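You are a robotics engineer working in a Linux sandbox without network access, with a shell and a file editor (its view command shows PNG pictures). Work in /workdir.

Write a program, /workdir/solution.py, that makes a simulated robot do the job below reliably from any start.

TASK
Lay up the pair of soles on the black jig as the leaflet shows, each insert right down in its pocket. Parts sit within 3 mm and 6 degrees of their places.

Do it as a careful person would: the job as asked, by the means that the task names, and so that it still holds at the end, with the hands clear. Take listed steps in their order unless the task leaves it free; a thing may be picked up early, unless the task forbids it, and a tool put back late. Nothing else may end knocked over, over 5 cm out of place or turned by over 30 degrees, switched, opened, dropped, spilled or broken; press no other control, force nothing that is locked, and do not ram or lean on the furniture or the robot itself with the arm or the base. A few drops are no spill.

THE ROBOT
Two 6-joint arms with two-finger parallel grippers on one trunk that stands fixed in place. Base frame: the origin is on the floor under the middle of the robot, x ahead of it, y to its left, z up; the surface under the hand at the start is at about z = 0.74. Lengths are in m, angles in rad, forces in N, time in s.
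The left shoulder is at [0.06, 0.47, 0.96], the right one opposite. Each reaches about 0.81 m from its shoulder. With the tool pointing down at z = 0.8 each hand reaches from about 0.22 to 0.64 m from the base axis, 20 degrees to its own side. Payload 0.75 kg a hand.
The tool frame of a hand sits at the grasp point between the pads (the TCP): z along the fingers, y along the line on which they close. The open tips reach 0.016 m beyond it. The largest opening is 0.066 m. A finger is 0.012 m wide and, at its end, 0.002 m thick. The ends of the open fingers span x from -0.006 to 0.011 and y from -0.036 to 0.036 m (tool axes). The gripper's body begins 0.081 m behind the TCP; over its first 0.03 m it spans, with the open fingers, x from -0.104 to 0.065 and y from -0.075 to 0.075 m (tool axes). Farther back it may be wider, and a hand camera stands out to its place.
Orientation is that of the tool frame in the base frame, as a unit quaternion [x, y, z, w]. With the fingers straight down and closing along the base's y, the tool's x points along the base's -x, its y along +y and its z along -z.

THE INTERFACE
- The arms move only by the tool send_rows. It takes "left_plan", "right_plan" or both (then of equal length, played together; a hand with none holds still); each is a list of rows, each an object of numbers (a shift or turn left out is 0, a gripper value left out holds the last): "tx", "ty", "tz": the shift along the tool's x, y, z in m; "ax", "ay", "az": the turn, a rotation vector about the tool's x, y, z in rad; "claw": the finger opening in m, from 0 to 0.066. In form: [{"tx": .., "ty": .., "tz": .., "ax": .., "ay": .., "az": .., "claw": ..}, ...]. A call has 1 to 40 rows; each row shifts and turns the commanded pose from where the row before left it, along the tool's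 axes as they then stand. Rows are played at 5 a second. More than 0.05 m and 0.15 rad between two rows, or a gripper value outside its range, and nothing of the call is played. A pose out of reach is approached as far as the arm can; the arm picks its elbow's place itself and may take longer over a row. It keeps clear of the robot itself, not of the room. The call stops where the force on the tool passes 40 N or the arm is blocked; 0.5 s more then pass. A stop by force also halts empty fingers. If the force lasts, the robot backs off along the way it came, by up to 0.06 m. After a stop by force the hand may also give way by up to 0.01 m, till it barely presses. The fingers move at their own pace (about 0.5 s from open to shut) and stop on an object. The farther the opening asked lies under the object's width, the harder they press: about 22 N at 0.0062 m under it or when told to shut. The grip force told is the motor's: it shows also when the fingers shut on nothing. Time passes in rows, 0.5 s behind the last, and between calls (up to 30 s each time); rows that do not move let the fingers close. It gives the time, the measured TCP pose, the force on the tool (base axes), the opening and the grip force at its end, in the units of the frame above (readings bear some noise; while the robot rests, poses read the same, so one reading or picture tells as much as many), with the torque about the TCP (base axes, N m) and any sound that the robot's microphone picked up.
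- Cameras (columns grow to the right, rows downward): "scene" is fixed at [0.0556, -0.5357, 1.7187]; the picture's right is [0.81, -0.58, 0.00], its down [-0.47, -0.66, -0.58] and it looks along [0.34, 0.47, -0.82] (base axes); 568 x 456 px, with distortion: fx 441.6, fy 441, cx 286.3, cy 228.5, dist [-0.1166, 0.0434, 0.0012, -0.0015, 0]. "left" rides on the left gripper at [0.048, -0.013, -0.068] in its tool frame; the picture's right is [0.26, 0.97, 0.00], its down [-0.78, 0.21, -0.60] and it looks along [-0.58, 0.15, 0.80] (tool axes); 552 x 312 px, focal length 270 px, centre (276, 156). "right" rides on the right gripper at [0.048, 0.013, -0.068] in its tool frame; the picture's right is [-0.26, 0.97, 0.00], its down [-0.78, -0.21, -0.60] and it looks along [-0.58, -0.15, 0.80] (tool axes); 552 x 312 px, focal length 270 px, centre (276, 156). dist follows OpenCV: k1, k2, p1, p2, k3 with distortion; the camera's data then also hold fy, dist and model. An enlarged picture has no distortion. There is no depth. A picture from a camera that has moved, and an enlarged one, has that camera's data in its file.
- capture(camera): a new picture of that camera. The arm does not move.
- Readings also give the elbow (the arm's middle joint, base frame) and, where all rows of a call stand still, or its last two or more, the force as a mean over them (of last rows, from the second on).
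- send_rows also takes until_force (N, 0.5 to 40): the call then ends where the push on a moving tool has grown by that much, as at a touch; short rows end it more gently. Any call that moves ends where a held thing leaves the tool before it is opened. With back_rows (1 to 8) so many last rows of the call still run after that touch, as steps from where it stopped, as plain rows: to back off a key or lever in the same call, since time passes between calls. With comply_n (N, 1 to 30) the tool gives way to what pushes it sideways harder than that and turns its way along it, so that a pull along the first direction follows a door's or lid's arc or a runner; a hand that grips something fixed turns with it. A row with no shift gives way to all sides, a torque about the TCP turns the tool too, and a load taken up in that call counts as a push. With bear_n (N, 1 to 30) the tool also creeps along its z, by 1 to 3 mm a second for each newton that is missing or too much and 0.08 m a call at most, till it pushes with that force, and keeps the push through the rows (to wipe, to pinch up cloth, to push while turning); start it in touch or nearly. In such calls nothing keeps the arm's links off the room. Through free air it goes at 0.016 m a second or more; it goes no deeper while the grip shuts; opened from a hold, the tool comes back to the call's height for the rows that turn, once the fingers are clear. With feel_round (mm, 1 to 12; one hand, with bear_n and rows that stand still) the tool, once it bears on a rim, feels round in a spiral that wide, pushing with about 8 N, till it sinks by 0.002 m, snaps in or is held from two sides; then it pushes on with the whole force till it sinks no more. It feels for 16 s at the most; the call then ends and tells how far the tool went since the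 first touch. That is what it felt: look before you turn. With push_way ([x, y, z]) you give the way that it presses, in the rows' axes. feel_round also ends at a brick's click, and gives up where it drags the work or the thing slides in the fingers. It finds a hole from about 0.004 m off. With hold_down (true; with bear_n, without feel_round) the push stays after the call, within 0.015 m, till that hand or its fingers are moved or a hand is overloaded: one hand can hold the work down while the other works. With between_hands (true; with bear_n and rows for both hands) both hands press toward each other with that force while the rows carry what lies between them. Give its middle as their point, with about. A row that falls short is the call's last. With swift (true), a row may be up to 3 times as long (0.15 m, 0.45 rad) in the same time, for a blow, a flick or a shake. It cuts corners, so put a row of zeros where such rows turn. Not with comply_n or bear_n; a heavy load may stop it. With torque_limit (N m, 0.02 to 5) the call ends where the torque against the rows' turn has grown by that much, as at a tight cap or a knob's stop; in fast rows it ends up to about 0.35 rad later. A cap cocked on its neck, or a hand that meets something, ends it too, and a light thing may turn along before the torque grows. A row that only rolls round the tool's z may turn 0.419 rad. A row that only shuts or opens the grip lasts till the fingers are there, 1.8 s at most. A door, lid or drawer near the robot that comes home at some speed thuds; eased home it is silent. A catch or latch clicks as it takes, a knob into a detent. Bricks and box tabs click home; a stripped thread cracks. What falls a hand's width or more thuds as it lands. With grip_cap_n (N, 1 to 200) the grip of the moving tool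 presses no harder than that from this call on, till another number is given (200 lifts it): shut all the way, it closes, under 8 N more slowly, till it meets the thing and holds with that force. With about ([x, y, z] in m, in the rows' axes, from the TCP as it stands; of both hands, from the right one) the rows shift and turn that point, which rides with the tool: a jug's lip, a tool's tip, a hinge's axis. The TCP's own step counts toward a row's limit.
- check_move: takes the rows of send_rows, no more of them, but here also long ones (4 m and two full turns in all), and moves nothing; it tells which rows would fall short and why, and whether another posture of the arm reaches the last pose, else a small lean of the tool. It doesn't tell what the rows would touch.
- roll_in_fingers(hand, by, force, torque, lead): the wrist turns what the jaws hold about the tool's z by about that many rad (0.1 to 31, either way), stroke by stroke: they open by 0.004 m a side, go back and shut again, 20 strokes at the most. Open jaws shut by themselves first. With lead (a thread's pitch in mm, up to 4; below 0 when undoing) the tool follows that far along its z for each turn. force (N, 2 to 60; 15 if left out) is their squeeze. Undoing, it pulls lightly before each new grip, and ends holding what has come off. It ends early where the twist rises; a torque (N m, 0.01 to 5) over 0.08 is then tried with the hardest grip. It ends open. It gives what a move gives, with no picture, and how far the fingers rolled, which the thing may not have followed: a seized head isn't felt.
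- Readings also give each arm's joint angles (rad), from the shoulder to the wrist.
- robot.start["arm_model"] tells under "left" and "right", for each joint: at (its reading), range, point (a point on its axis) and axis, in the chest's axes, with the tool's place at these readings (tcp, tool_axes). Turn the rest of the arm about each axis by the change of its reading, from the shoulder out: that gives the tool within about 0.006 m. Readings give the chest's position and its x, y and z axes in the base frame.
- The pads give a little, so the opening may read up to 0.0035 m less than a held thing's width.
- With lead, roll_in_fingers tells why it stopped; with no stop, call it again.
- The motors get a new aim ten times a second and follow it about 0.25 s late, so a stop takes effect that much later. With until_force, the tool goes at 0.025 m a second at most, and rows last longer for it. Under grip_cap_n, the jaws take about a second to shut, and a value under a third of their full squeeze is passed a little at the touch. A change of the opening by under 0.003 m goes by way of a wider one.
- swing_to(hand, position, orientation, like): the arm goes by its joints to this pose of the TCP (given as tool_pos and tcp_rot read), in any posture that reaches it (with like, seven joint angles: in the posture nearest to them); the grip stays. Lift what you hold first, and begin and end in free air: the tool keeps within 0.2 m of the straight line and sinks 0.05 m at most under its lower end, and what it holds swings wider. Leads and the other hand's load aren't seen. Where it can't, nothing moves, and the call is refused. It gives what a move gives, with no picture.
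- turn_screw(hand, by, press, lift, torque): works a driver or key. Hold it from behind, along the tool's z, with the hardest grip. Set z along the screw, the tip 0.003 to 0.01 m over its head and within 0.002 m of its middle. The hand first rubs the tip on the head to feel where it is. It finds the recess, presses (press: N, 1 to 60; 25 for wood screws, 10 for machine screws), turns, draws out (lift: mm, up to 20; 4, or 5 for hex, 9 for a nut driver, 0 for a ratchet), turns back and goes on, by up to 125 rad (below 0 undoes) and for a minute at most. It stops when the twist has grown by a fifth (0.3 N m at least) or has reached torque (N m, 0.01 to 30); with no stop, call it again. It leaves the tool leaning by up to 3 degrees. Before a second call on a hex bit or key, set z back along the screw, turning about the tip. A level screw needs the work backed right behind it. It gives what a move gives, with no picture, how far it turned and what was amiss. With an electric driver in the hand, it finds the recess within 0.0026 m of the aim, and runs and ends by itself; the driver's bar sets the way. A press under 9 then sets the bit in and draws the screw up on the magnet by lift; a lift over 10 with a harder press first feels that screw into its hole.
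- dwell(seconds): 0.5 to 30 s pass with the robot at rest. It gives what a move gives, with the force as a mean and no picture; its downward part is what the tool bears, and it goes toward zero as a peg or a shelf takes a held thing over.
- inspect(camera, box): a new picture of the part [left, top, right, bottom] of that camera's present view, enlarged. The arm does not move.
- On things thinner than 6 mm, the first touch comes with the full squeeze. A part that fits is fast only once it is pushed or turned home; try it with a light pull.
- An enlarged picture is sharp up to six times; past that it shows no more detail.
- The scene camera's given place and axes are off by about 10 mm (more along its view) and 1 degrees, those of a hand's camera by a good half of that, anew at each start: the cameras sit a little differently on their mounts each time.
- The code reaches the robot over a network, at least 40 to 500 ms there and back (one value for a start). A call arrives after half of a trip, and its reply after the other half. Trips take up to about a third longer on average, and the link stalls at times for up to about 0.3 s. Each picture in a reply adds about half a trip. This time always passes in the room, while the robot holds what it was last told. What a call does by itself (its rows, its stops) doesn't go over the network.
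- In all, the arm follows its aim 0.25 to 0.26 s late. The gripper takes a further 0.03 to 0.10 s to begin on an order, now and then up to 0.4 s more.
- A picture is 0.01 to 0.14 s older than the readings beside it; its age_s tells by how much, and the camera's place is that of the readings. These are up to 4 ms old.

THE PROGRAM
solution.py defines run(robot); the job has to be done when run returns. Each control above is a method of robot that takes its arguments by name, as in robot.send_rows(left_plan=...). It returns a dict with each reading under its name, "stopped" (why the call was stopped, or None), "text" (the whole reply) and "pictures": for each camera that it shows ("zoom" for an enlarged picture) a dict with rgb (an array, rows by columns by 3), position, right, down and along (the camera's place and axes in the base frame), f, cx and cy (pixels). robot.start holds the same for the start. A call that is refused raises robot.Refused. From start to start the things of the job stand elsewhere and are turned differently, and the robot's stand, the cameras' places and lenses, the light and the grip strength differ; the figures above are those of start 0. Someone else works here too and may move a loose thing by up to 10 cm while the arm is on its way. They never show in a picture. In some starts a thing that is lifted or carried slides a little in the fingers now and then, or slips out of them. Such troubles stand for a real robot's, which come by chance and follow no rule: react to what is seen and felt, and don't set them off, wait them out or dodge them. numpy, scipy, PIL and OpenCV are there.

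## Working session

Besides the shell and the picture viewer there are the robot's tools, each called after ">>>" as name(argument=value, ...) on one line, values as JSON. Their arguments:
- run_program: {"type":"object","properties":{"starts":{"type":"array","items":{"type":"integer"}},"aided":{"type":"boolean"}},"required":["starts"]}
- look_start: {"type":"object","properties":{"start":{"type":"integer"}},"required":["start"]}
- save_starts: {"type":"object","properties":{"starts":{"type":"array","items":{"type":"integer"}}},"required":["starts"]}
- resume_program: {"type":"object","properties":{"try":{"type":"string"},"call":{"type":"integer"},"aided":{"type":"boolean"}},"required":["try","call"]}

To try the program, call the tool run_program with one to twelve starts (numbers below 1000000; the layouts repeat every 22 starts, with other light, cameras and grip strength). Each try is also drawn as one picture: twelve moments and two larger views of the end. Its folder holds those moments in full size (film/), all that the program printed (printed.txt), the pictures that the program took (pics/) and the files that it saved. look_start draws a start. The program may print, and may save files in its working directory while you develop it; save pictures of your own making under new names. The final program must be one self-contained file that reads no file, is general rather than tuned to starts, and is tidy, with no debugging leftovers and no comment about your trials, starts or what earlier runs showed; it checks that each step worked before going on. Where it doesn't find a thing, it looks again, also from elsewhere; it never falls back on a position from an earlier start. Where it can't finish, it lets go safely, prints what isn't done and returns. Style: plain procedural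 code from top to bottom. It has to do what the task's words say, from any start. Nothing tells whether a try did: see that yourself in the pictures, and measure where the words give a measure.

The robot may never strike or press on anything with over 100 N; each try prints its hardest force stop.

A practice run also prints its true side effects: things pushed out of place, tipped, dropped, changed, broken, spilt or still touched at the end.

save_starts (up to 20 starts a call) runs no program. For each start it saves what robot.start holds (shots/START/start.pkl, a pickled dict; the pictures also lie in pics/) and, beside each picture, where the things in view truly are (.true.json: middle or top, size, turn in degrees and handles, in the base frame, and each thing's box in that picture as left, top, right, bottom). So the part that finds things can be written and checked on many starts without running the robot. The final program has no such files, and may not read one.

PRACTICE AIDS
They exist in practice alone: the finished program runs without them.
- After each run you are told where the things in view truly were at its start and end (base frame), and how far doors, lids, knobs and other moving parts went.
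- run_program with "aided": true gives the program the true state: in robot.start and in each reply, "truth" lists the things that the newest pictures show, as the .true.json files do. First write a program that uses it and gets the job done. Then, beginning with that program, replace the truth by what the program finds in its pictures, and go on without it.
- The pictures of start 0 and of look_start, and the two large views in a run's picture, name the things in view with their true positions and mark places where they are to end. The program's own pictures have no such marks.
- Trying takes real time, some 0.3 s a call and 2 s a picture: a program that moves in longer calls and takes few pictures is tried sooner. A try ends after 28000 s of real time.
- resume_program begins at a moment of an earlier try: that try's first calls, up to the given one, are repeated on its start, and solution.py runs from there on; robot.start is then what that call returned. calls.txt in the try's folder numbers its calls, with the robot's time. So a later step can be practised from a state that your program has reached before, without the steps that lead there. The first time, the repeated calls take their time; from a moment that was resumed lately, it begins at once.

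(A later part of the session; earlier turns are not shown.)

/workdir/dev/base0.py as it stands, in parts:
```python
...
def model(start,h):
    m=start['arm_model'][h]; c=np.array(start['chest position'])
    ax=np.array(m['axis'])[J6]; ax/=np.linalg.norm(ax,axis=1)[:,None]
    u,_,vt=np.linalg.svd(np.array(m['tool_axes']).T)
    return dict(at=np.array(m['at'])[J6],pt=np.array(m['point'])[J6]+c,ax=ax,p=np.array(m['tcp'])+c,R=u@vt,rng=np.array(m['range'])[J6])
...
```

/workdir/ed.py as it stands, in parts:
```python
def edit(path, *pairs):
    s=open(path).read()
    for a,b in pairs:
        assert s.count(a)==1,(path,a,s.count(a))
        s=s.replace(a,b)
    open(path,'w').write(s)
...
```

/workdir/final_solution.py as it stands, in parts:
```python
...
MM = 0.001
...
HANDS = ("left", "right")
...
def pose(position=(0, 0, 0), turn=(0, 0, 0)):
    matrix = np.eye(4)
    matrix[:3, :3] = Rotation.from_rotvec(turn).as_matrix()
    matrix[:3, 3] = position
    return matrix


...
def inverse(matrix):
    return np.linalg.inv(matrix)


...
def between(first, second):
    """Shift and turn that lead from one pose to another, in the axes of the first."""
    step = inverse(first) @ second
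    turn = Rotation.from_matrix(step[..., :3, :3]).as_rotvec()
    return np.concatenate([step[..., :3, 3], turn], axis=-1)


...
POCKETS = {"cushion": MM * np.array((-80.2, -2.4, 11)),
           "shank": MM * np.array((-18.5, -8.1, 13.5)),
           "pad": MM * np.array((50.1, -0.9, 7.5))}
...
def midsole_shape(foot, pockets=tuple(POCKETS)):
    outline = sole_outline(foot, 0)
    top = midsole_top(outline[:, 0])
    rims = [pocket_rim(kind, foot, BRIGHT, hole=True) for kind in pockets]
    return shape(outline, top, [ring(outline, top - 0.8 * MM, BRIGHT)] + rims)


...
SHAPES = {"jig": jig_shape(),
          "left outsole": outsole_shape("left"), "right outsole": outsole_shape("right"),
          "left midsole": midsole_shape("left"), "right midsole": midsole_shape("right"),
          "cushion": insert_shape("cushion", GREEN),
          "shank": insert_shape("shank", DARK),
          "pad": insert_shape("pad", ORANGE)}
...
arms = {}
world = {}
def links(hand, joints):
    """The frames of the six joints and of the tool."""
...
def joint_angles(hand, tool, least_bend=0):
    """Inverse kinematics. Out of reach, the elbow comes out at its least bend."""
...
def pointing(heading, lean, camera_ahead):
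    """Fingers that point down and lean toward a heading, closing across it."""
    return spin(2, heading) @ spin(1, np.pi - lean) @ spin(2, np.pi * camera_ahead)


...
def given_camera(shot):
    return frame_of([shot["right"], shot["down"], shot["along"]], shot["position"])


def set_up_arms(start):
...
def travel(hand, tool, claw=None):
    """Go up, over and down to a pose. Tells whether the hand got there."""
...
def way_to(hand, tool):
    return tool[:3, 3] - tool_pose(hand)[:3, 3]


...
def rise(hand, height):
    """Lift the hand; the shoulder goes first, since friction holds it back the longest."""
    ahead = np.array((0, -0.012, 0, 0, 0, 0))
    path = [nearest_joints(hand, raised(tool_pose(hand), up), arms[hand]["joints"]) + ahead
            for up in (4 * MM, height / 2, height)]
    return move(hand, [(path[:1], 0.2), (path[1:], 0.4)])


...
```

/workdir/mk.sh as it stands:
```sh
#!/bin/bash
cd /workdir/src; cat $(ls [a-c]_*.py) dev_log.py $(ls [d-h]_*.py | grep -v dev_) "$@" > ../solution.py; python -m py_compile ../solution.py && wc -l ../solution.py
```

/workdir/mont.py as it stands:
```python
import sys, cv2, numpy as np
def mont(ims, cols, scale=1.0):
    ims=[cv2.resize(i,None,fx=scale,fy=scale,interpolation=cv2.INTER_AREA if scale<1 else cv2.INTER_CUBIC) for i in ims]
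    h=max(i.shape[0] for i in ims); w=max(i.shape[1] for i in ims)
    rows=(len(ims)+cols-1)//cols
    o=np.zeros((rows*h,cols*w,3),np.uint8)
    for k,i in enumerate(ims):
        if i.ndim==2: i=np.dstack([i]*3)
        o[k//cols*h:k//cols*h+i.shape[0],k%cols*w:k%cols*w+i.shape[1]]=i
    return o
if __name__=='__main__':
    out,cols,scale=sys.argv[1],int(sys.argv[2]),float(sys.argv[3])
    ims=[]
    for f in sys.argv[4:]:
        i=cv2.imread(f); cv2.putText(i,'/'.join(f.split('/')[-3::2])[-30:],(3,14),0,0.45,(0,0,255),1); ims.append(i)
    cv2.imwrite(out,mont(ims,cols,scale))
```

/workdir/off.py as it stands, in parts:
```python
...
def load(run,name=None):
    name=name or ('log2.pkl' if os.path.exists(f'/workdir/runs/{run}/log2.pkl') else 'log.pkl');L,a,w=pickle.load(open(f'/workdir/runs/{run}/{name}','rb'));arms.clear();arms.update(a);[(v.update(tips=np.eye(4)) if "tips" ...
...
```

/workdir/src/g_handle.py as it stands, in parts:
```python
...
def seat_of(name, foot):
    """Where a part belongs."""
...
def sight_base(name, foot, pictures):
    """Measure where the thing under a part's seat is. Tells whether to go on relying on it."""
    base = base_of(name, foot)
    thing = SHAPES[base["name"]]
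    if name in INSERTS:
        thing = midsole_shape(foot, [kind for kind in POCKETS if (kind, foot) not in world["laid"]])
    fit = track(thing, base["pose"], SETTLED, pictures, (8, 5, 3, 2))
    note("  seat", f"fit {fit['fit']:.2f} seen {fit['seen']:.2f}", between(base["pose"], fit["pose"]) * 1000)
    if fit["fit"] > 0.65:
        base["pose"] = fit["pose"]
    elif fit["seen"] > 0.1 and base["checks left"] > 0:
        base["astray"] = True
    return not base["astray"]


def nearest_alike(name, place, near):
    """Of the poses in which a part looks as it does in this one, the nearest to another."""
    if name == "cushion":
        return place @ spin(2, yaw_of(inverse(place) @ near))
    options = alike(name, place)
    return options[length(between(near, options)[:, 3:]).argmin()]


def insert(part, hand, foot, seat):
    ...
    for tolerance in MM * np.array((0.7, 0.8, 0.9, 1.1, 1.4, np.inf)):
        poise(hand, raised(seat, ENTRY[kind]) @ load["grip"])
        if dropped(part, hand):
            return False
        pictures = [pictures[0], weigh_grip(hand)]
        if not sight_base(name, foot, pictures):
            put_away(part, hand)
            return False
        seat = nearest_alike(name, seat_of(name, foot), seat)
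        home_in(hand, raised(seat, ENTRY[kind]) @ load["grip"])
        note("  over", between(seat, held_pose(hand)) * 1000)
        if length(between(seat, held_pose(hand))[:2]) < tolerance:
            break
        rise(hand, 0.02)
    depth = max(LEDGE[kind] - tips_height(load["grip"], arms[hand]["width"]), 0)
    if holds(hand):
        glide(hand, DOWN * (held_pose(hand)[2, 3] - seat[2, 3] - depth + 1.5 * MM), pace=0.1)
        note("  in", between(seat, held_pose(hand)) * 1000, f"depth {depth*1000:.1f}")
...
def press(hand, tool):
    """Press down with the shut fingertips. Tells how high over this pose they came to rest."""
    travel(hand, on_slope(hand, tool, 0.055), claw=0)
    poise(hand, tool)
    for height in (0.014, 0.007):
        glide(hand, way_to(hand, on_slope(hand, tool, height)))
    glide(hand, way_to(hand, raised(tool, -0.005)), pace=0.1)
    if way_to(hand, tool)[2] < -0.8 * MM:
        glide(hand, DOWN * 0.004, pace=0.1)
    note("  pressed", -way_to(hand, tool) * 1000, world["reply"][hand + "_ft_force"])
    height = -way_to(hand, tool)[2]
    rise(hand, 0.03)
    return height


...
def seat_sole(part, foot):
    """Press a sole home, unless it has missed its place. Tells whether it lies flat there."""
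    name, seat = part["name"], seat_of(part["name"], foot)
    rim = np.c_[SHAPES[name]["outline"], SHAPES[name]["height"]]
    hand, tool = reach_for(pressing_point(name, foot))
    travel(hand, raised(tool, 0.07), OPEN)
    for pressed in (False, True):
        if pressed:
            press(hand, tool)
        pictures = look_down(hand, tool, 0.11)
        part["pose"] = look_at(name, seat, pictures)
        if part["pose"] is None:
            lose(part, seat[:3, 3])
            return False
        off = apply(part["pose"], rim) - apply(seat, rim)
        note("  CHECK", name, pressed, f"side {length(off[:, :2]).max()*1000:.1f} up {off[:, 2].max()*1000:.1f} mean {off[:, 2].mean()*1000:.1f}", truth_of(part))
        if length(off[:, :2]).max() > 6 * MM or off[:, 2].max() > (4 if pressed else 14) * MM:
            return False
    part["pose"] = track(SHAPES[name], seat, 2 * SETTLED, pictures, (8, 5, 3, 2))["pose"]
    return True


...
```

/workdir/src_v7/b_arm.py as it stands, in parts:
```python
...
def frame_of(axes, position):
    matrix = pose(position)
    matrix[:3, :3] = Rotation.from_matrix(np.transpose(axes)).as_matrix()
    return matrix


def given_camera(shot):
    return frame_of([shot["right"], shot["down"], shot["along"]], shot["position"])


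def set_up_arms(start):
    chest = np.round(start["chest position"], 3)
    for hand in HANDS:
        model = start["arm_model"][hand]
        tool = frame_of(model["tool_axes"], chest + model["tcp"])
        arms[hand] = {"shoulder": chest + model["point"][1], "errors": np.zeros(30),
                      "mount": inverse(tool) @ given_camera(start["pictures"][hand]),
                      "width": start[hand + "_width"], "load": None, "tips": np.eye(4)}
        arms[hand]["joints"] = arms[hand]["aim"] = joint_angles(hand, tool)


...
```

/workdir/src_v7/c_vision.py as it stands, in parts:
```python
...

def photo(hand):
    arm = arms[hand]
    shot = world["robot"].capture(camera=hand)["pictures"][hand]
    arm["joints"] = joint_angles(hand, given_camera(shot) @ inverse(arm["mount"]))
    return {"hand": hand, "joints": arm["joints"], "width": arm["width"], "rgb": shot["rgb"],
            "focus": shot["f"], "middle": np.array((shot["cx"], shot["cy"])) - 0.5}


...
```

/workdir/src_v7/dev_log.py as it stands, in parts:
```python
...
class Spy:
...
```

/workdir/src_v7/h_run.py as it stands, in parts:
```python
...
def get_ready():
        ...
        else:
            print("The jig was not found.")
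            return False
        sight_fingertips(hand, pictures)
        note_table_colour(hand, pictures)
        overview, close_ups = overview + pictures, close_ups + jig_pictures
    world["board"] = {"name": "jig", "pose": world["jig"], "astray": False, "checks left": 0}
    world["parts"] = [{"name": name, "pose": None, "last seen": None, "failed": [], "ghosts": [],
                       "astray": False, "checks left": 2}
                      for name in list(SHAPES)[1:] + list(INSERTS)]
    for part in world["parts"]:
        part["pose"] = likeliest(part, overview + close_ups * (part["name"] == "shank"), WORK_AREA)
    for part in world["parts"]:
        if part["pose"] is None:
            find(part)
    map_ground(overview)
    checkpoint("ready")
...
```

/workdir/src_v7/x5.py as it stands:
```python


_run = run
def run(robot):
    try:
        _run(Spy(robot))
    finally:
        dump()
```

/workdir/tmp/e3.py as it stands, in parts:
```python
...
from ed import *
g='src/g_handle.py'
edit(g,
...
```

```bash
cd /workdir && cat > t55.py <<'E'
from off import *
import pickle
for s in sorted(glob.glob('shots/*/start.pkl'))[:6]:
    st=pickle.load(open(s,'rb'))
    set_up_arms(st)
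    for hand in HANDS:
        tool = pose(st[hand + "_tool_pos"], Rotation.from_quat(st[hand + "_tcp_rot"]).as_rotvec())
        print(s,hand,between(tool,links(hand,arms[hand]['joints'])[-1])*1000, arms[hand]['mount'][:3,3]*1000, (inverse(tool)@given_camera(st['pictures'][hand]))[:3,3]*1000)
L=load('030_start45')
r=world['reply']; print(r.keys()); print(r['text'])
E
python t55.py
```

```text
shots/0/start.pkl left [-0.0992  0.2004  0.0018  0.0536  0.2558 -0.7473] [ 48.2571 -11.708  -67.7776] [ 48.1318 -11.54   -67.7887]
shots/0/start.pkl right [-0.1006  0.0994 -0.002   0.743   1.0598  1.1459] [ 46.7592  12.1524 -68.3384] [ 46.5722  12.3561 -68.3808]
shots/1/start.pkl left [-0.1018  0.0982  0.2    -0.7427 -0.0372 -1.504 ] [ 47.4447 -13.7497 -67.4169] [ 47.3246 -13.7729 -67.2049]
shots/1/start.pkl right [-0.103   0.1018  0.1976 -1.6984 -0.2018 -0.1609] [ 48.0133  12.936  -67.953 ] [ 47.9261  12.9146 -67.7676]
shots/10/start.pkl left [ 0.002   0.0024 -0.2    -0.6483  0.5535 -0.2492] [ 47.2619 -14.0178 -67.6865] [ 47.223  -14.071  -67.9035]
shots/10/start.pkl right [-0.0968 -0.202  -0.1996  0.8975 -0.5948  0.6578] [ 48.036   13.1501 -68.2756] [ 47.9711  13.041  -68.4347]
shots/2/start.pkl left [-0.0006 -0.0014  0.1    -0.6914  1.3145 -1.743 ] [ 47.3346 -13.506  -67.5604] [ 47.2215 -13.6366 -67.5132]
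shots/2/start.pkl right [ 0.0002 -0.1     0.0008 -1.1053  0.603   0.841 ] [ 48.0473  12.9825 -68.1909] [ 47.9955  12.8475 -68.2334]
shots/3/start.pkl left [-0.0994  0.1006  0.0008  0.7046 -0.1903 -1.4488] [ 48.4633 -13.6848 -67.5394] [ 48.3569 -13.6069 -67.539 ]
shots/3/start.pkl right [-0.003   0.1004  0.1998  0.4945  0.6018  0.7029] [ 47.5823  13.39   -68.1461] [ 47.5288  13.5576 -67.9683]
shots/4/start.pkl left [-0.0994  0.1006  0.0002 -0.9918  0.0141 -1.7548] [ 48.5277 -11.8217 -67.7759] [ 48.4065 -11.8734 -67.7646]
shots/4/start.pkl right [ 0.2008  0.0994 -0.099  -0.0011  1.1014  0.1444] [ 47.036   12.3023 -68.208 ] [ 47.1599  12.4084 -68.3587]
dict_keys(['stopped', 'text', 'time_s', 'left_tool_pos', 'left_tcp_rot', 'left_ft_force', 'left_mean force', 'left_torque', 'left_width', 'left_grip_force', 'left_joint angles', 'left_elbow', 'right_tool_pos', 'right_tcp_rot', 'right_ft_force', 'right_mean force', 'right_torque', 'right_width', 'right_grip_force', 'right_joint angles', 'right_elbow', "left joints allow a turn about the tool's z of", 'chest position', 'chest axes', 'truth', 'pictures'])
time_s: 659.4
left_tool_pos: [0.4422, -0.0245, 0.886]
left_tcp_rot: [0.973, -0.002, 0.228, 0.026]
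left_ft_force: [-12.0, 20.4, -0.7]
left_mean force: [-10.92, 18.51, -0.88]
left_torque: [-0.18, -0.17, -0.12]
left_width: 0.0654
left_grip_force: 0.0
left_joint angles: [1.026, 0.88, 0.0, 0.829, -0.396, 1.166, -2.012]
left_elbow: [0.1991, 0.2409, 1.1059]
right_tool_pos: [0.3348, -0.3827, 0.9855]
right_tcp_rot: [0.997, -0.003, 0.077, 0.012]
right_ft_force: [0.1, -0.7, 0.1]
right_mean force: [0.05, -0.03, 0.31]
right_torque: [0.05, 0.0, -0.03]
right_width: 0.0658
right_grip_force: 0.0
right_joint angles: [0.361, -0.286, 0.0, 2.133, -0.084, 1.161, -2.749]
right_elbow: [0.0347, -0.4794, 1.2645]
left joints allow a turn about the tool's z of: [1.047, -5.061]
chest position: [-0.0, 0.0001, 0.96]
chest axes: [[1.0, 0.0, 0.0], [0.0, 1.0, 0.0], [0.0, 0.0, 1.0]]
```

```bash
cd /workdir && python t54.py; sed -n 60,90p runs/030_start45/notes.txt; head -30 runs/030_start45/calls.txt | cut -c1-200; tail -70 runs/030_start45/calls.txt | cut -c1-160 | head -10
```

```text
[ 0.4806 -0.0431  0.74  ] 0.01699551943555745 [ 0.4813 -0.043   0.74  ] 0.01746672575123325
3 take far [0.549, 0.171, 0.749] 
5 take near [0.549, 0.171, 0.749] 
14 insert [0.478, 0.095, 0.817] held [ 1.8 -1.8 -0.9] fit [ 0.6 -0.3 -0.5] 0.81 rel nest [-3.7 84.1 55.5 27.4 22.7  1.8]
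16 insert [0.495, 0.01, 0.801] held [-0.1 -0.  -0.8] fit [ 0.4 -0.  -0.6] 0.89 rel nest [13.4 -0.8 39.4  1.1 -8.   0.3]
22 insert [0.494, 0.012, 0.794] held [ 0.1  0.  -0.1] fit [ 0.1  0.1 -0.1] 0.91 rel nest [12.   1.4 32.9 17.4  1.   7. ]
29 insert [0.483, 0.01, 0.765] held [ 1.2 -0.6 -1.2] fit [ 1.1 -0.6 -1. ] 0.93 rel nest [  2.2  -1.5   3.   -9.5 -16.1   6.1]
31 insert [0.483, 0.01, 0.765] 
33 insert [0.483, 0.01, 0.765] 
36 check [0.483, 0.01, 0.765] fit [ 1.5 -0.1  0. ] 0.99 rel nest [  2.6  -1.    4.1 -12.6 -18.    6.2]
38 check [0.483, 0.01, 0.765] fit [ 1.1 -0.1 -0.5] 0.99 rel nest [  2.2  -0.8   3.5  15.9 -13.    5.8]
47 check [0.484, 0.01, 0.765] fit [ 0.9 -0.4  0.3] 1.00 rel nest [  3.   -1.3   4.3  -6.1 -16.3   7.2]
49 check [0.484, 0.01, 0.765] fit [ 0.  -0.5 -0.9] 1.00 rel nest [  2.1  -1.2   3.1   8.9 -14.1   7.4]
51 take far [0.484, 0.01, 0.765] 
53 take near [0.484, 0.01, 0.765] 
62 insert [0.479, 0.093, 0.818] held [ 2.5 -0.9  0. ] fit [ 0.3  0.4 -0.3] 0.85 rel nest [ -2.6  82.8  56.7  21.4 -17.9  19.7]
64 insert [0.495, 0.011, 0.801] held [ 0.2 -0.4 -0.6] fit [ 0.1 -0.4 -0.8] 0.95 rel nest [13.  -0.2 39.2  0.2 -2.   7.1]
69 insert [0.484, 0.01, 0.765] held [-0.2 -0.6 -1.1] fit [ 0.3 -0.6 -0.6] 0.95 rel nest [  2.4  -1.3   3.4   6.4 -18.5   2.9]
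71 insert [0.484, 0.01, 0.765] 
73 insert [0.484, 0.01, 0.765] 
76 check [0.484, 0.01, 0.765] fit [ 1.2 -0.3  0.2] 0.99 rel nest [  3.3  -1.3   4.3 -17.8 -18.7   2.7]
78 check [0.484, 0.01, 0.765] fit [ 0.6 -0.  -0.4] 1.00 rel nest [  2.7  -0.8   3.6   2.  -15.1   2.6]
87 check [0.484, 0.009, 0.765] fit [1.2 0.3 0. ] 0.98 rel nest [  3.4  -1.7   4.1 -19.7 -18.9   7. ]
89 check [0.484, 0.009, 0.765] fit [ 0.8  0.6 -0.1] 0.99 rel nest [  2.9  -1.2   3.9  -0.8 -16.1   7.2]
91 take far [0.484, 0.009, 0.765] 
93 take near [0.484, 0.009, 0.765] 
102 insert [0.479, 0.094, 0.818] held [ 2.9 -1.3  0.4] fit [ 0.8 -0.3 -0.2] 0.86 rel nest [-2.2 83.  56.7 14.8 -8.3  8.8]
104 insert [0.495, 0.011, 0.8] held [ 0.4 -0.6  0.1] fit [ 0.4 -0.6 -0.1] 0.93 rel nest [13.4 -0.5 38.9 -7.2 -4.6  7.1]
110 insert [0.494, 0.012, 0.795] held [ 0.9 -0.1 -0.3] fit [ 1.  -0.  -0.4] 0.96 rel nest [12.9  1.2 33.6  7.5  2.7  5.5]
117 insert [0.492, 0.013, 0.79] held [ 1.   0.4 -0.3] fit [ 1.1  0.4 -0.4] 0.96 rel nest [10.9  2.7 28.6 15.6  7.8  7.1]
125 insert [0.495, 0.012, 0.796] held [ 0.2 -0.4 -0.4] fit [ 0.3 -0.4 -0.5] 0.96 rel nest [13.2  0.9 34.5  5.8  0.9  6.9]
131 insert [0.485, 0.009, 0.766] held [ 0.1 -0.7 -1.3] fit [ 0.1 -0.7 -0.9] 0.98 rel nest [  3.2  -2.4   4.1   9.5 -24.5   3.6]
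133 insert [0.485, 0.009, 0.765] 
135 insert [0.485, 0.009, 0.765] 
138 check [0.485, 0.009, 0.765] fit [0.7 0.3 0.9] 0.99 rel nest [  3.9  -1.7   4.9 -24.7 -21.3   6.9]
140 check [0.485, 0.009, 0.765] fit [ 0.3  0.2 -0.2] 0.99 rel nest [  3.4  -1.6   3.8  -6.3 -15.8   6.7]
149 check [0.485, 0.009, 0.765] fit [0.9 0.2 0.5] 0.99 rel nest [  4.1  -1.8   4.5 -24.9 -21.4   9. ]
151 check [0.485, 0.009, 0.765] fit [ 0.5  0.1 -0. ] 0.99 rel nest [  3.6  -1.6   4.    5.2 -17.    8.9]
618.1   over [-0.8601  0.5861  8.4122 -4.3465 -0.6206 -8.6066]
622.1   held fit 0.96 seen 0.38 [ 0.0769 -0.0072 -0.0724 -2.7254  1.9106  0.6406]
622.1   seat fit 0.81 seen 0.25 [ 0.1667 -0.0755 -0.0002 -0.     -0.     -0.6713]
628.5   over [ 0.149   0.2895 11.5909  6.4807  6.8811  3.2255]
630.3   in [ 0.4191 -1.1243  3.1504  3.1859 -0.583   3.0142] depth 0.0
630.3     PROBE held [445.9158  20.2276 774.7909] aim [-4.3803 -1.0521 -2.8443] [[0.485, 0.009, 0.766], 0.0, 2, [0.752, 0.78]]
632.3     PROBE open [446.7915  17.7214 774.7715] aim [-5.256   1.4541 -2.8249] [[0.485, 0.009, 0.765], 0.0, 2, [0.751, 0.779]]
634.8     PROBE risen [447.9441  19.321  792.9513] aim [-0.1572 -3.1308 18.9461] [[0.485, 0.009, 0.765], 0.0, 2, [0.751, 0.779]]
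641.2   look left outsole 2 [(np.float64(0.99), np.float64(1.31), True)]
641.2   CHECK left outsole False side 3.5 up 7.3 mean 4.5 {'centre': [0.485, 0.009, 0.765], 'yaw': 0.0, 'tilt': 2, 'foot_top_z': [0.751, 0.779]}
652.8   pressed [ 1.1549 -0.0959  2.0252] [-12.5, 15.4, 19.5]
659.4   look left outsole 2 [(np.float64(0.99), np.float64(1.31), True)]
659.4   CHECK left outsole True side 3.9 up 7.1 mean 4.4 {'centre': [0.485, 0.009, 0.765], 'yaw': 1.0, 'tilt': 2, 'foot_top_z': [0.751, 0.779]}
1 6.4 s send_rows
2 12.9 s send_rows
3 17.4 s send_rows
4 17.7 s capture
5 21.9 s send_rows
6 22.2 s capture
7 24.8 s send_rows
8 25.1 s capture
9 27.5 s send_rows
10 27.8 s capture
11 30.6 s send_rows
12 30.9 s capture
13 33.3 s send_rows
14 33.6 s capture
15 36.2 s send_rows
16 36.5 s capture
17 42.4 s send_rows
18 42.6 s capture
19 46.2 s send_rows
20 46.5 s capture
21 50.5 s send_rows
22 50.9 s capture
23 56.6 s send_rows
24 56.9 s capture
25 61.1 s send_rows
26 61.4 s capture
27 68.3 s send_rows
28 68.6 s capture
29 71.7 s send_rows
30 71.9 s capture
279 556.2 s send_rows
280 558.0 s send_rows
281 559.5 s send_rows
282 561.9 s send_rows
283 563.7 s send_rows
284 564.0 s capture
285 566.1 s send_rows
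286 566.4 s capture
287 569.1 s send_rows
288 569.4 s capture
```

```bash
cd /workdir && cat > t55.py <<'E'
from off import *
L=load('030_start45')
r=world['reply']; hand='left'
tool = pose(r[hand + "_tool_pos"], Rotation.from_quat(r[hand + "_tcp_rot"]).as_rotvec())
t2=given_camera(r['pictures'][hand])@inverse(arms[hand]['mount'])
print(between(tool,t2)*1000)
print(between(tool,links(hand,joint_angles(hand,tool))[-1])*1000)
print({k:v for k,v in r['pictures'][hand].items() if k!='rgb'})
print(r['left_joint angles'], joint_angles(hand,tool))
print(arms['left']['errors'].reshape(5,6)); print(between(np.eye(4),arms['left']['tips'])*1000)
E
python t55.py; ls runs/030_start45 | head -30; ls runs/030_start45/pics | head
```

```text
calls.txt
film
film.png
log.pkl
notes.txt
pics
printed.txt
solution.py
233_right.json
233_right.png
236_left.json
236_left.png
238_left.json
238_left.png
248_left.json
248_left.png
250_left.json
250_left.pngTraceback (most recent call last):
  File "/workdir/t55.py", line 5, in <module>
    t2=given_camera(r['pictures'][hand])@inverse(arms[hand]['mount'])
                    ~~~~~~~~~~~~~^^^^^^
KeyError: 'left'
```

```bash
cd /workdir && cat > t55.py <<'E'
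from off import *
L=load('030_start45')
r=world['reply']; hand='left'
tool = pose(r[hand + "_tool_pos"], Rotation.from_quat(r[hand + "_tcp_rot"]).as_rotvec())
print(between(tool,links(hand,joint_angles(hand,tool))[-1])*1000)
print(between(tool,links(hand,L[-1]['joints'])[-1])*1000)
print(r['left_joint angles'], joint_angles(hand,tool), L[-1]['joints'])
print(arms['left']['errors'].reshape(5,6)); print(between(np.eye(4),arms['left']['tips'])*1000)
E
python t55.py; cat runs/030_start45/pics/238_left.json; cat src/x11.py | diff - <(tail -39 runs/030_start45/solution.py)
```

```text
[ 0. -0. -0. -0.  0. -0.]
[2.1721 1.4637 0.6255 2.4087 1.8793 0.6974]
[1.026, 0.88, 0.0, 0.829, -0.396, 1.166, -2.012] [-1.0258 -0.4959  0.6327  0.3939  1.1663  2.0124] [-1.0248 -0.4814  0.6039  0.3943  1.1804  2.0189]
[[ 0.0207  0.0197 -0.0044 -0.0143  0.0685  0.0338]
 [-0.     -0.0005 -0.001   0.0001 -0.0011  0.0001]
 [ 0.0002  0.0014 -0.0005 -0.0061 -0.0017  0.0008]
 [ 0.0031 -0.0024 -0.003  -0.0047  0.0044  0.0046]
 [ 0.003   0.001   0.005  -0.0062 -0.0059  0.    ]]
[-1.2162 -0.4899  0.1875  0.6628  0.0698 -0.982 ]
{"position": [0.529, 0.1808, 0.8888], "right": [0.3036, -0.9372, 0.1713], "down": [-0.9429, -0.2696, 0.1958], "along": [-0.1374, -0.221, -0.9656], "f": 270.5, "cx": 276.0, "cy": 156.0, "age_s": 0.038}
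```

```bash
cd /workdir && cat > t55.py <<'E'
from off import *
for run in sorted(glob.glob('runs/02[67]_*'))+['runs/030_start45']:
    L=load(run[5:])
    print(run,[ (arms[h]['mount'][:3,3]*1000).round(2) for h in HANDS], [Rotation.from_matrix(arms[h]['mount'][:3,:3]).as_rotvec().round(4) for h in HANDS])
E
python t55.py; cat start0/pics/000_left.json; cat start0/pics/000_right.json
```

```text
runs/026_start10 [array([ 47.26, -14.02, -67.69]), array([ 48.04,  13.15, -68.28])] [array([-0.5448, -0.418 ,  1.2635]), array([-0.4494, -0.5818,  1.7584])]
runs/026_start25 [array([ 46.19, -13.32, -67.54]), array([ 48.62,  12.26, -68.22])] [array([-0.5417, -0.4196,  1.2645]), array([-0.4463, -0.5838,  1.7588])]
runs/026_start7 [array([ 47.68, -13.75, -67.65]), array([ 48.02,  13.12, -68.23])] [array([-0.5428, -0.4177,  1.2643]), array([-0.4473, -0.5811,  1.759 ])]
runs/026_start9 [array([ 46.88, -13.72, -67.74]), array([ 48.4 ,  12.78, -68.05])] [array([-0.5425, -0.4174,  1.2641]), array([-0.4467, -0.5816,  1.7591])]
runs/027_start44 [array([ 47.73, -13.56, -67.51]), array([ 47.98,  13.2 , -68.18])] [array([-0.5421, -0.4186,  1.265 ]), array([-0.4462, -0.5826,  1.7598])]
runs/027_start45 [array([ 46.45, -13.22, -67.73]), array([ 48.24,  12.53, -68.25])] [array([-0.5449, -0.4181,  1.2637]), array([-0.4492, -0.5818,  1.7589])]
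runs/027_start46 [array([ 48.68, -12.3 , -67.53]), array([ 46.59,  13.15, -68.22])] [array([-0.5432, -0.4182,  1.2648]), array([-0.4472, -0.5823,  1.7598])]
runs/027_start47 [array([ 47.35, -13.72, -67.55]), array([ 48.1 ,  13.25, -68.06])] [array([-0.5437, -0.4192,  1.2633]), array([-0.4486, -0.583 ,  1.7579])]
runs/027_start48 [array([ 47.22, -13.79, -67.72]), array([ 48.19,  12.9 , -68.14])] [array([-0.5435, -0.4173,  1.2655]), array([-0.4475, -0.5809,  1.7602])]
runs/027_start49 [array([ 48.81, -11.89, -67.61]), array([ 46.77,  12.67, -68.17])] [array([-0.544 , -0.4208,  1.2651]), array([-0.4486, -0.5849,  1.7601])]
runs/030_start45 [array([ 46.45, -13.22, -67.73]), array([ 48.24,  12.53, -68.25])] [array([-0.5449, -0.4181,  1.2637]), array([-0.4492, -0.5818,  1.7589])]
{"position": [0.2735, 0.135, 1.0764], "right": [-0.2532, 0.9672, 0.0165], "down": [0.7826, 0.1948, 0.5913], "along": [0.5687, 0.1626, -0.8062], "f": 270.5, "cx": 276.0, "cy": 156.0, "age_s": 0.084}{"position": [0.2804, -0.1201, 1.0657], "right": [0.251, 0.9679, -0.0147], "down": [0.7824, -0.1939, 0.5918], "along": [0.57, -0.16, -0.8059], "f": 270.5, "cx": 276.0, "cy": 156.0, "age_s": 0.083}
```

```bash
cd /workdir && cat > src/x13.py <<'E'


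def run(robot):
    spy = Spy(robot)
    world.clear(); world.update(robot=spy, laid={})
    set_up_arms(robot.start)
    def reading(r, hand):
        return pose(r[hand + "_tool_pos"], Rotation.from_quat(r[hand + "_tcp_rot"]).as_rotvec())
    def show(label, hand):
        a = reading(world["reply"], hand) if "reply" in world else reading(robot.start, hand)
        c = robot.capture(camera=hand)
        b = reading(robot.dwell(seconds=2), hand)
        c2 = robot.capture(camera=hand)
        m = inverse(b) @ given_camera(c2["pictures"][hand])
        print(label, hand, b[:3, 3], "creep", between(a, b) * 1000, "cam creep", between(given_camera(c["pictures"][hand]), given_camera(c2["pictures"][hand])) * 1000, "mount", m[:3, 3] * 1000, Rotation.from_matrix(m[:3, :3]).as_rotvec())
        return c
    hand = "left"
    print(arms[hand]["mount"][:3, 3] * 1000)
    c = show("start", hand)
    print(c.keys(), c["text"])
    for spot, heading, lean, ahead in (((0.33, 0.2, 1.0), 0, 0.0, 0), ((0.33, 0.2, 0.9), 0, 0.0, 0), ((0.33, 0.2, 0.9), 0, 0.2, 1), ((0.44, 0.02, 0.88), 0, 0.42, 1), ((0.44, 0.02, 0.85), 0, 0.42, 1), ((0.5, 0.35, 0.85), 0, 0.42, 1), ((0.5, 0.35, 0.85), 1.5, 0.42, 1), ((0.3, 0.4, 0.95), 0, 0.2, 1)):
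        travel(hand, pose(spot) @ pointing(heading, lean, ahead))
        show("pose", hand)
E
./mk.sh x13.py
```

```text
1916 ../solution.py
```

>>> run_program(starts=[45], aided=true)

```text
start 45: the program ran to its end; ended at 60 s after 35 calls; force stops 0; side effects: none; picture: runs/031_start45/film.png
truly, at the start (base frame, m): left-foot outsole middle [0.549, 0.171, 0.749], turned 3.0 degrees; left-foot midsole middle [0.534, -0.284, 0.752], turned -171.0 degrees; heel cushion middle [0.377, 0.202, 0.746], turned 44.0 degrees; arch shank middle [0.454, -0.094, 0.755], turned 48.0 degrees; forefoot pad middle [0.317, -0.27, 0.744], turned -128.0 degrees; right-foot outsole middle [0.467, 0.391, 0.749], turned 162.0 degrees; right-foot midsole middle [0.556, -0.455, 0.752], turned 5.0 degrees; heel cushion middle [0.299, 0.184, 0.746], turned 137.0 degrees; arch shank middle [0.312, -0.195, 0.743], turned 81.0 degrees; forefoot pad middle [0.343, -0.435, 0.744], turned 43.0 degrees; shank rest middle [0.298, -0.11, 0.745], turned -90.0 degrees
truly, at the end (base frame, m): left-foot outsole middle [0.549, 0.171, 0.749], turned 3.0 degrees; left-foot midsole middle [0.534, -0.284, 0.752], turned -171.0 degrees; heel cushion middle [0.377, 0.202, 0.746], turned 44.0 degrees; arch shank middle [0.454, -0.094, 0.755], turned 48.0 degrees; forefoot pad middle [0.317, -0.27, 0.744], turned -128.0 degrees; right-foot outsole middle [0.467, 0.391, 0.749], turned 162.0 degrees; right-foot midsole middle [0.556, -0.455, 0.752], turned 5.0 degrees; heel cushion middle [0.299, 0.184, 0.746], turned 137.0 degrees; arch shank middle [0.312, -0.195, 0.743], turned 81.0 degrees; forefoot pad middle [0.343, -0.435, 0.744], turned 43.0 degrees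; shank rest middle [0.298, -0.11, 0.745], turned -90.0 degrees
[ 46.4465 -13.2241 -67.7286]
start left [0.3416 0.0843 1.0233] creep [ 0.4051  0.4019 -0.2904 -1.9958  2.0038  0.    ] cam creep [ 0.371   0.0005 -0.3638  1.6832  1.4174  1.033 ] mount [ 46.4954 -13.334  -67.6474] [-0.545  -0.4177  1.2639]
dict_keys(['stopped', 'text', 'taken', 'truth', 'pictures']) taken
pose left [0.3301 0.1995 0.9968] creep [ 0.2     0.3     0.0028  0.      0.     -0.    ] cam creep [ 0.3412 -0.0949 -0.0677  0.0399 -0.0276 -0.4704] mount [ 46.8427 -13.3286 -67.6813] [-0.5441 -0.4203  1.2633]
pose left [0.3302 0.1987 0.9049] creep [ 0.1048  0.408   0.7953 -1.9999  1.9999 -0.004 ] cam creep [ 0.3977 -0.5452  0.2112  1.2583  0.9616  0.1087] mount [ 46.8294 -13.2411 -67.6841] [-0.5433 -0.4192  1.2635]
pose left [0.3305 0.2003 0.8974] creep [-0.2927 -0.2024 -0.0578 -0.     -0.      0.    ] cam creep [-0.2655  0.2637  0.0016  0.1681 -0.0578  0.5448] mount [ 48.1334 -11.5694 -67.4833] [-0.5418 -0.4183  1.2657]
pose left [0.4392 0.0208 0.8823] creep [ 0.2244  0.2992 -0.0101 -1.9558  2.3737 -0.406 ] cam creep [ 0.3573 -0.0835 -0.188   0.519   0.5067  0.0973] mount [ 48.3735 -12.1313 -67.0921] [-0.5429 -0.4193  1.2637]
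pose left [0.4409 0.0184 0.8559] creep [-0.652  -0.5049  0.469  -0.4218 -1.9652  1.9452] cam creep [-0.2277  0.1076  1.2396 -0.6516 -2.3247 -0.1944] mount [ 48.2043 -11.7779 -66.9535] [-0.5408 -0.4202  1.2623]
pose left [0.4982 0.3489 0.8432] creep [-0.289  -0.0009 -0.3413 -0.      0.     -0.    ] cam creep [-0.1718  0.4067 -0.123   0.2022  0.3629  0.215 ] mount [ 48.6285 -11.9125 -67.2179] [-0.5437 -0.4181  1.2633]
pose left [0.4984 0.3486 0.8511] creep [-0.0767  0.4123 -0.2533  0.      0.     -0.    ] cam creep [ 0.3619  0.3919 -0.0738 -0.1344  0.7286  0.2367] mount [ 47.1006 -11.4688 -67.5948] [-0.5445 -0.4179  1.2628]
pose left [0.3001 0.3991 0.9492] creep [-0.3523 -0.1029  0.2351  0.      0.     -0.    ] cam creep [-0.2862  0.0912  0.3602 -0.3218  0.239  -0.2504] mount [ 48.0934 -12.0051 -67.2886] [-0.5433 -0.4186  1.2632]
```

```bash
cd /workdir && cp -r src src_v8 && cat > e1.py <<'E'
from ed import *
edit('src/c_vision.py',('''    arm["joints"] = joint_angles(hand, given_camera(shot) @ inverse(arm["mount"]))
''',''),
('''def photo(hand):
    arm = arms[hand]
''','''def photo(hand):
    """A picture from a hand at rest. The arm's readings, not the camera's, tell from where."""
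    arm = arms[hand]
'''))
edit('src/b_arm.py',('''def given_camera(shot):
    return frame_of([shot["right"], shot["down"], shot["along"]], shot["position"])


''',''),
('''        model = start["arm_model"][hand]
        tool = frame_of(model["tool_axes"], chest + model["tcp"])
''','''        model, shot = start["arm_model"][hand], start["pictures"][hand]
        tool = frame_of(model["tool_axes"], chest + model["tcp"])
        camera = frame_of([shot["right"], shot["down"], shot["along"]], shot["position"])
'''),
('''                      "mount": inverse(tool) @ given_camera(start["pictures"][hand]),
                      "width": start[hand + "_width"], "load": None, "tips": np.eye(4)}
''','''                      "mount": inverse(tool) @ camera, "width": start[hand + "_width"],
                      "load": None, "tips": np.eye(4)}
'''))
edit('src/g_handle.py',
('''        thing = midsole_shape(foot, [kind for kind in POCKETS if (kind, foot) not in world["laid"]])
''','''        thing = midsole_shape(foot, [kind for kind in POCKETS if (kind, foot) not in world["laid"]])
    elif base is world["board"]:
        laid = [(SHAPES[part["name"]], part["pose"]) for part in world["laid"].values()]
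        pictures = [dict(picture, covers=picture["covers"] + laid) for picture in pictures]
'''),
('''        seat = nearest_alike(name, seat_of(name, foot), seat)
        home_in''','''        seat = pose((*part["allowance"], 0)) @ nearest_alike(name, seat_of(name, foot), seat)
        home_in'''),
('''    height = -way_to(hand, tool)[2]
    rise(hand, 0.03)
''','''    height = -way_to(hand, tool)[2]
    rise(hand, 0.04)
'''),
('''    """Press a sole home, unless it has missed its place. Tells whether it lies flat there."""''',
'''    """Press a sole home; if it has missed its place, aim against that miss the next time.

    Tells whether it lies flat in its place."""'''),
('''(4 if pressed else 14) * MM:
            return False
''','''(4 if pressed else 14) * MM:
            miss = np.clip(off[:, :2].mean(axis=0), -2 * MM, 2 * MM)
            part["allowance"] = np.clip(part["allowance"] - 0.35 * miss, -2 * MM, 2 * MM)
            return False
'''))
edit('src/h_run.py',('''                       "astray": False, "checks left": 2}''','''                       "astray": False, "checks left": 2, "allowance": np.zeros(2)}'''))
E
python e1.py && ./mk.sh x5.py && python final.py
```

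```text
1905 ../solution.py
1818 lines
```

>>> run_program(starts=[45,47,50,51,52,53], aided=true)

```text
start 45: the program ran to its end; ended at 1188 s after 554 calls; force stops 0; side effects: none; picture: runs/032_start45/film.png
truly, at the start (base frame, m): left-foot outsole middle [0.549, 0.171, 0.749], turned 3.0 degrees; left-foot midsole middle [0.534, -0.284, 0.752], turned -171.0 degrees; heel cushion middle [0.377, 0.202, 0.746], turned 44.0 degrees; arch shank middle [0.454, -0.094, 0.755], turned 48.0 degrees; forefoot pad middle [0.317, -0.27, 0.744], turned -128.0 degrees; right-foot outsole middle [0.467, 0.391, 0.749], turned 162.0 degrees; right-foot midsole middle [0.556, -0.455, 0.752], turned 5.0 degrees; heel cushion middle [0.299, 0.184, 0.746], turned 137.0 degrees; arch shank middle [0.312, -0.195, 0.743], turned 81.0 degrees; forefoot pad middle [0.343, -0.435, 0.744], turned 43.0 degrees; shank rest middle [0.298, -0.11, 0.745], turned -90.0 degrees
truly, at the end (base frame, m): left-foot outsole middle [0.482, 0.011, 0.761], turned 0.0 degrees; left-foot midsole middle [0.483, 0.011, 0.768], turned 0.0 degrees; heel cushion middle [0.403, 0.013, 0.773], turned -15.0 degrees; arch shank middle [0.463, -0.118, 0.773], turned 179.0 degrees; forefoot pad middle [0.534, 0.012, 0.768], turned 180.0 degrees; right-foot outsole middle [0.481, -0.111, 0.761], turned -1.0 degrees; right-foot midsole middle [0.481, -0.11, 0.768], turned -1.0 degrees; heel cushion middle [0.401, -0.111, 0.773], turned -29.0 degrees; arch shank middle [0.465, 0.019, 0.773], turned 180.0 degrees; forefoot pad middle [0.532, -0.11, 0.768], turned 180.0 degrees; shank rest middle [0.298, -0.11, 0.745], turned -90.0 degrees; shank rest middle [0.298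, 0.01, 0.745], turned -90.0 degrees

start 47: the program ran to its end; ended at 2336 s after 991 calls; force stops 0; side effects: none; picture: runs/032_start47/film.png
truly, at the start (base frame, m): left-foot outsole middle [0.552, 0.177, 0.749], turned 2.0 degrees; left-foot midsole middle [0.512, -0.269, 0.752], turned 167.0 degrees; heel cushion middle [0.338, 0.151, 0.746], turned 73.0 degrees; arch shank middle [0.547, -0.057, 0.755], turned 154.0 degrees; forefoot pad middle [0.351, -0.287, 0.744], turned -16.0 degrees; right-foot outsole middle [0.481, 0.395, 0.749], turned 176.0 degrees; right-foot midsole middle [0.637, -0.4, 0.752], turned -177.0 degrees; heel cushion middle [0.421, 0.301, 0.746], turned -29.0 degrees; arch shank middle [0.344, -0.252, 0.749], turned -39.0 degrees; forefoot pad middle [0.364, -0.371, 0.744], turned 172.0 degrees; shank rest middle [0.348, -0.11, 0.745], turned -90.0 degrees; shank rest middle [0.348, 0.01, 0.745], turned -90.0 degrees
truly, at the end (base frame, m): left-foot outsole middle [0.53, 0.011, 0.761], turned 0.0 degrees; left-foot midsole middle [0.53, 0.011, 0.768], turned 0.0 degrees; heel cushion middle [0.451, -0.114, 0.773], turned 55.0 degrees; arch shank middle [0.511, 0.017, 0.773], turned -179.0 degrees; forefoot pad middle [0.58, 0.011, 0.768], turned 0.0 degrees; right-foot outsole middle [0.531, -0.111, 0.761], turned 0.0 degrees; right-foot midsole middle [0.53, -0.112, 0.768], turned 0.0 degrees; heel cushion middle [0.45, 0.011, 0.773], turned -143.0 degrees; arch shank middle [0.515, -0.161, 0.76], turned -180.0 degrees; forefoot pad middle [0.58, -0.112, 0.768], turned 0.0 degrees; shank rest middle [0.348, -0.11, 0.745], turned -90.0 degrees; shank rest middle [0.348, 0.01, 0.745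], turned -90.0 degrees
Not done: the right shank is not in its place.

start 50: the program ran to its end; ended at 1105 s after 570 calls; force stops 0; side effects: none; picture: runs/032_start50/film.png
truly, at the start (base frame, m): left-foot outsole middle [0.468, 0.16, 0.749], turned 0.0 degrees; left-foot midsole middle [0.413, -0.216, 0.752], turned -1.0 degrees; heel cushion middle [0.318, 0.154, 0.746], turned -176.0 degrees; arch shank middle [0.285, 0.07, 0.743], turned 166.0 degrees; forefoot pad middle [0.496, -0.386, 0.744], turned -110.0 degrees; right-foot outsole middle [0.539, 0.291, 0.749], turned 8.0 degrees; right-foot midsole middle [0.4, -0.418, 0.752], turned -94.0 degrees; heel cushion middle [0.314, 0.229, 0.746], turned -92.0 degrees; arch shank middle [0.421, -0.005, 0.755], turned -94.0 degrees; forefoot pad middle [0.304, -0.349, 0.744], turned 99.0 degrees; shank rest middle [0.298, 0.01, 0.745], turned -90.0 degrees
truly, at the end (base frame, m): left-foot outsole middle [0.482, 0.011, 0.761], turned 0.0 degrees; left-foot midsole middle [0.482, 0.012, 0.768], turned 0.0 degrees; heel cushion middle [0.402, -0.111, 0.773], turned 0.0 degrees; arch shank middle [0.463, -0.118, 0.773], turned 178.0 degrees; forefoot pad middle [0.531, -0.113, 0.768], turned 179.0 degrees; right-foot outsole middle [0.481, -0.111, 0.761], turned -1.0 degrees; right-foot midsole middle [0.481, -0.111, 0.768], turned -1.0 degrees; heel cushion middle [0.402, 0.014, 0.773], turned 164.0 degrees; arch shank middle [0.464, 0.02, 0.773], turned 0.0 degrees; forefoot pad middle [0.532, 0.011, 0.768], turned 0.0 degrees; shank rest middle [0.298, -0.11, 0.745], turned -90.0 degrees; shank rest middle [0.298, 0.01, 0.745], turned -90.0 degrees

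start 51: the program ran to its end; ended at 1129 s after 575 calls; force stops 0; side effects: none; picture: runs/032_start51/film.png
truly, at the start (base frame, m): left-foot outsole middle [0.521, 0.161, 0.749], turned -8.0 degrees; left-foot midsole middle [0.541, -0.236, 0.752], turned -179.0 degrees; heel cushion middle [0.351, 0.093, 0.746], turned -18.0 degrees; arch shank middle [0.624, 0.025, 0.755], turned -85.0 degrees; forefoot pad middle [0.377, -0.224, 0.744], turned -105.0 degrees; right-foot outsole middle [0.538, 0.291, 0.749], turned -171.0 degrees; right-foot midsole middle [0.549, -0.451, 0.752], turned -171.0 degrees; heel cushion middle [0.361, 0.234, 0.746], turned -128.0 degrees; arch shank middle [0.423, -0.326, 0.743], turned -143.0 degrees; forefoot pad middle [0.363, -0.421, 0.744], turned 95.0 degrees; shank rest middle [0.348, -0.11, 0.745], turned -90.0 degrees; shank rest middle [0.348, 0.01, 0.745], turned -90.0 degrees
truly, at the end (base frame, m): left-foot outsole middle [0.53, 0.01, 0.761], turned 0.0 degrees; left-foot midsole middle [0.531, 0.01, 0.768], turned 0.0 degrees; heel cushion middle [0.452, -0.114, 0.773], turned -61.0 degrees; arch shank middle [0.512, 0.018, 0.773], turned -180.0 degrees; forefoot pad middle [0.581, 0.01, 0.768], turned -180.0 degrees; right-foot outsole middle [0.532, -0.111, 0.761], turned 0.0 degrees; right-foot midsole middle [0.532, -0.111, 0.768], turned 0.0 degrees; heel cushion middle [0.451, 0.011, 0.773], turned -156.0 degrees; arch shank middle [0.514, -0.119, 0.773], turned 0.0 degrees; forefoot pad middle [0.583, -0.111, 0.768], turned 0.0 degrees; shank rest middle [0.348, -0.11, 0.745], turned -90.0 degrees; shank rest middle [0.348, 0.01, 0.745], turned -90.0 degrees

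start 52: the program ran to its end; ended at 1183 s after 655 calls; force stops 0; side effects: none; picture: runs/032_start52/film.png
truly, at the start (base frame, m): left-foot outsole middle [0.551, 0.186, 0.749], turned 5.0 degrees; left-foot midsole middle [0.507, -0.234, 0.752], turned 169.0 degrees; heel cushion middle [0.353, 0.114, 0.746], turned -48.0 degrees; arch shank middle [0.315, 0.133, 0.743], turned 67.0 degrees; forefoot pad middle [0.638, -0.389, 0.744], turned -131.0 degrees; right-foot outsole middle [0.506, 0.365, 0.749], turned -147.0 degrees; right-foot midsole middle [0.417, -0.44, 0.752], turned -78.0 degrees; heel cushion middle [0.353, 0.223, 0.746], turned 119.0 degrees; arch shank middle [0.541, 0.006, 0.755], turned 167.0 degrees; forefoot pad middle [0.305, -0.317, 0.744], turned 58.0 degrees; shank rest middle [0.348, 0.01, 0.745], turned -90.0 degrees; shank rest middle [0.348, -0.11, 0.745], turned -90.0 degrees
truly, at the end (base frame, m): left-foot outsole middle [0.531, 0.01, 0.761], turned 0.0 degrees; left-foot midsole middle [0.532, 0.01, 0.768], turned 0.0 degrees; heel cushion middle [0.451, -0.112, 0.773], turned -90.0 degrees; arch shank middle [0.513, 0.017, 0.773], turned 0.0 degrees; forefoot pad middle [0.581, -0.109, 0.768], turned 179.0 degrees; right-foot outsole middle [0.531, -0.11, 0.761], turned 0.0 degrees; right-foot midsole middle [0.531, -0.11, 0.768], turned 0.0 degrees; heel cushion middle [0.452, 0.011, 0.773], turned 17.0 degrees; arch shank middle [0.512, -0.117, 0.773], turned -180.0 degrees; forefoot pad middle [0.582, 0.011, 0.768], turned -180.0 degrees; shank rest middle [0.348, -0.11, 0.745], turned -90.0 degrees; shank rest middle [0.348, 0.01, 0.745], turned -90.0 degrees

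start 53: the program ran to its end; ended at 1348 s after 625 calls; force stops 0; side effects: none; picture: runs/032_start53/film.png
truly, at the start (base frame, m): left-foot outsole middle [0.529, 0.145, 0.749], turned 0.0 degrees; left-foot midsole middle [0.604, -0.24, 0.752], turned 169.0 degrees; heel cushion middle [0.424, 0.286, 0.746], turned -2.0 degrees; arch shank middle [0.485, -0.05, 0.755], turned 46.0 degrees; forefoot pad middle [0.363, -0.269, 0.744], turned -172.0 degrees; right-foot outsole middle [0.56, 0.376, 0.749], turned 98.0 degrees; right-foot midsole middle [0.605, -0.428, 0.752], turned -137.0 degrees; heel cushion middle [0.344, 0.083, 0.746], turned -21.0 degrees; arch shank middle [0.332, -0.097, 0.752], turned 42.0 degrees; forefoot pad middle [0.376, -0.371, 0.744], turned -22.0 degrees; shank rest middle [0.348, 0.01, 0.745], turned -90.0 degrees; shank rest middle [0.343, -0.069, 0.745], turned -90.0 degrees
truly, at the end (base frame, m): left-foot outsole middle [0.531, 0.011, 0.761], turned 0.0 degrees; left-foot midsole middle [0.531, 0.011, 0.768], turned 1.0 degrees; heel cushion middle [0.452, 0.012, 0.773], turned -162.0 degrees; arch shank middle [0.513, -0.117, 0.773], turned -180.0 degrees; forefoot pad middle [0.581, 0.012, 0.768], turned 1.0 degrees; right-foot outsole middle [0.532, -0.111, 0.761], turned 0.0 degrees; right-foot midsole middle [0.531, -0.11, 0.768], turned 0.0 degrees; heel cushion middle [0.452, -0.112, 0.773], turned -118.0 degrees; arch shank middle [0.513, 0.018, 0.773], turned -179.0 degrees; forefoot pad middle [0.581, -0.11, 0.768], turned -180.0 degrees; shank rest middle [0.343, -0.069, 0.745], turned -90.0 degrees; shank rest middle [0.348, 0.01, 0.745], turned -90.0 degrees
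```

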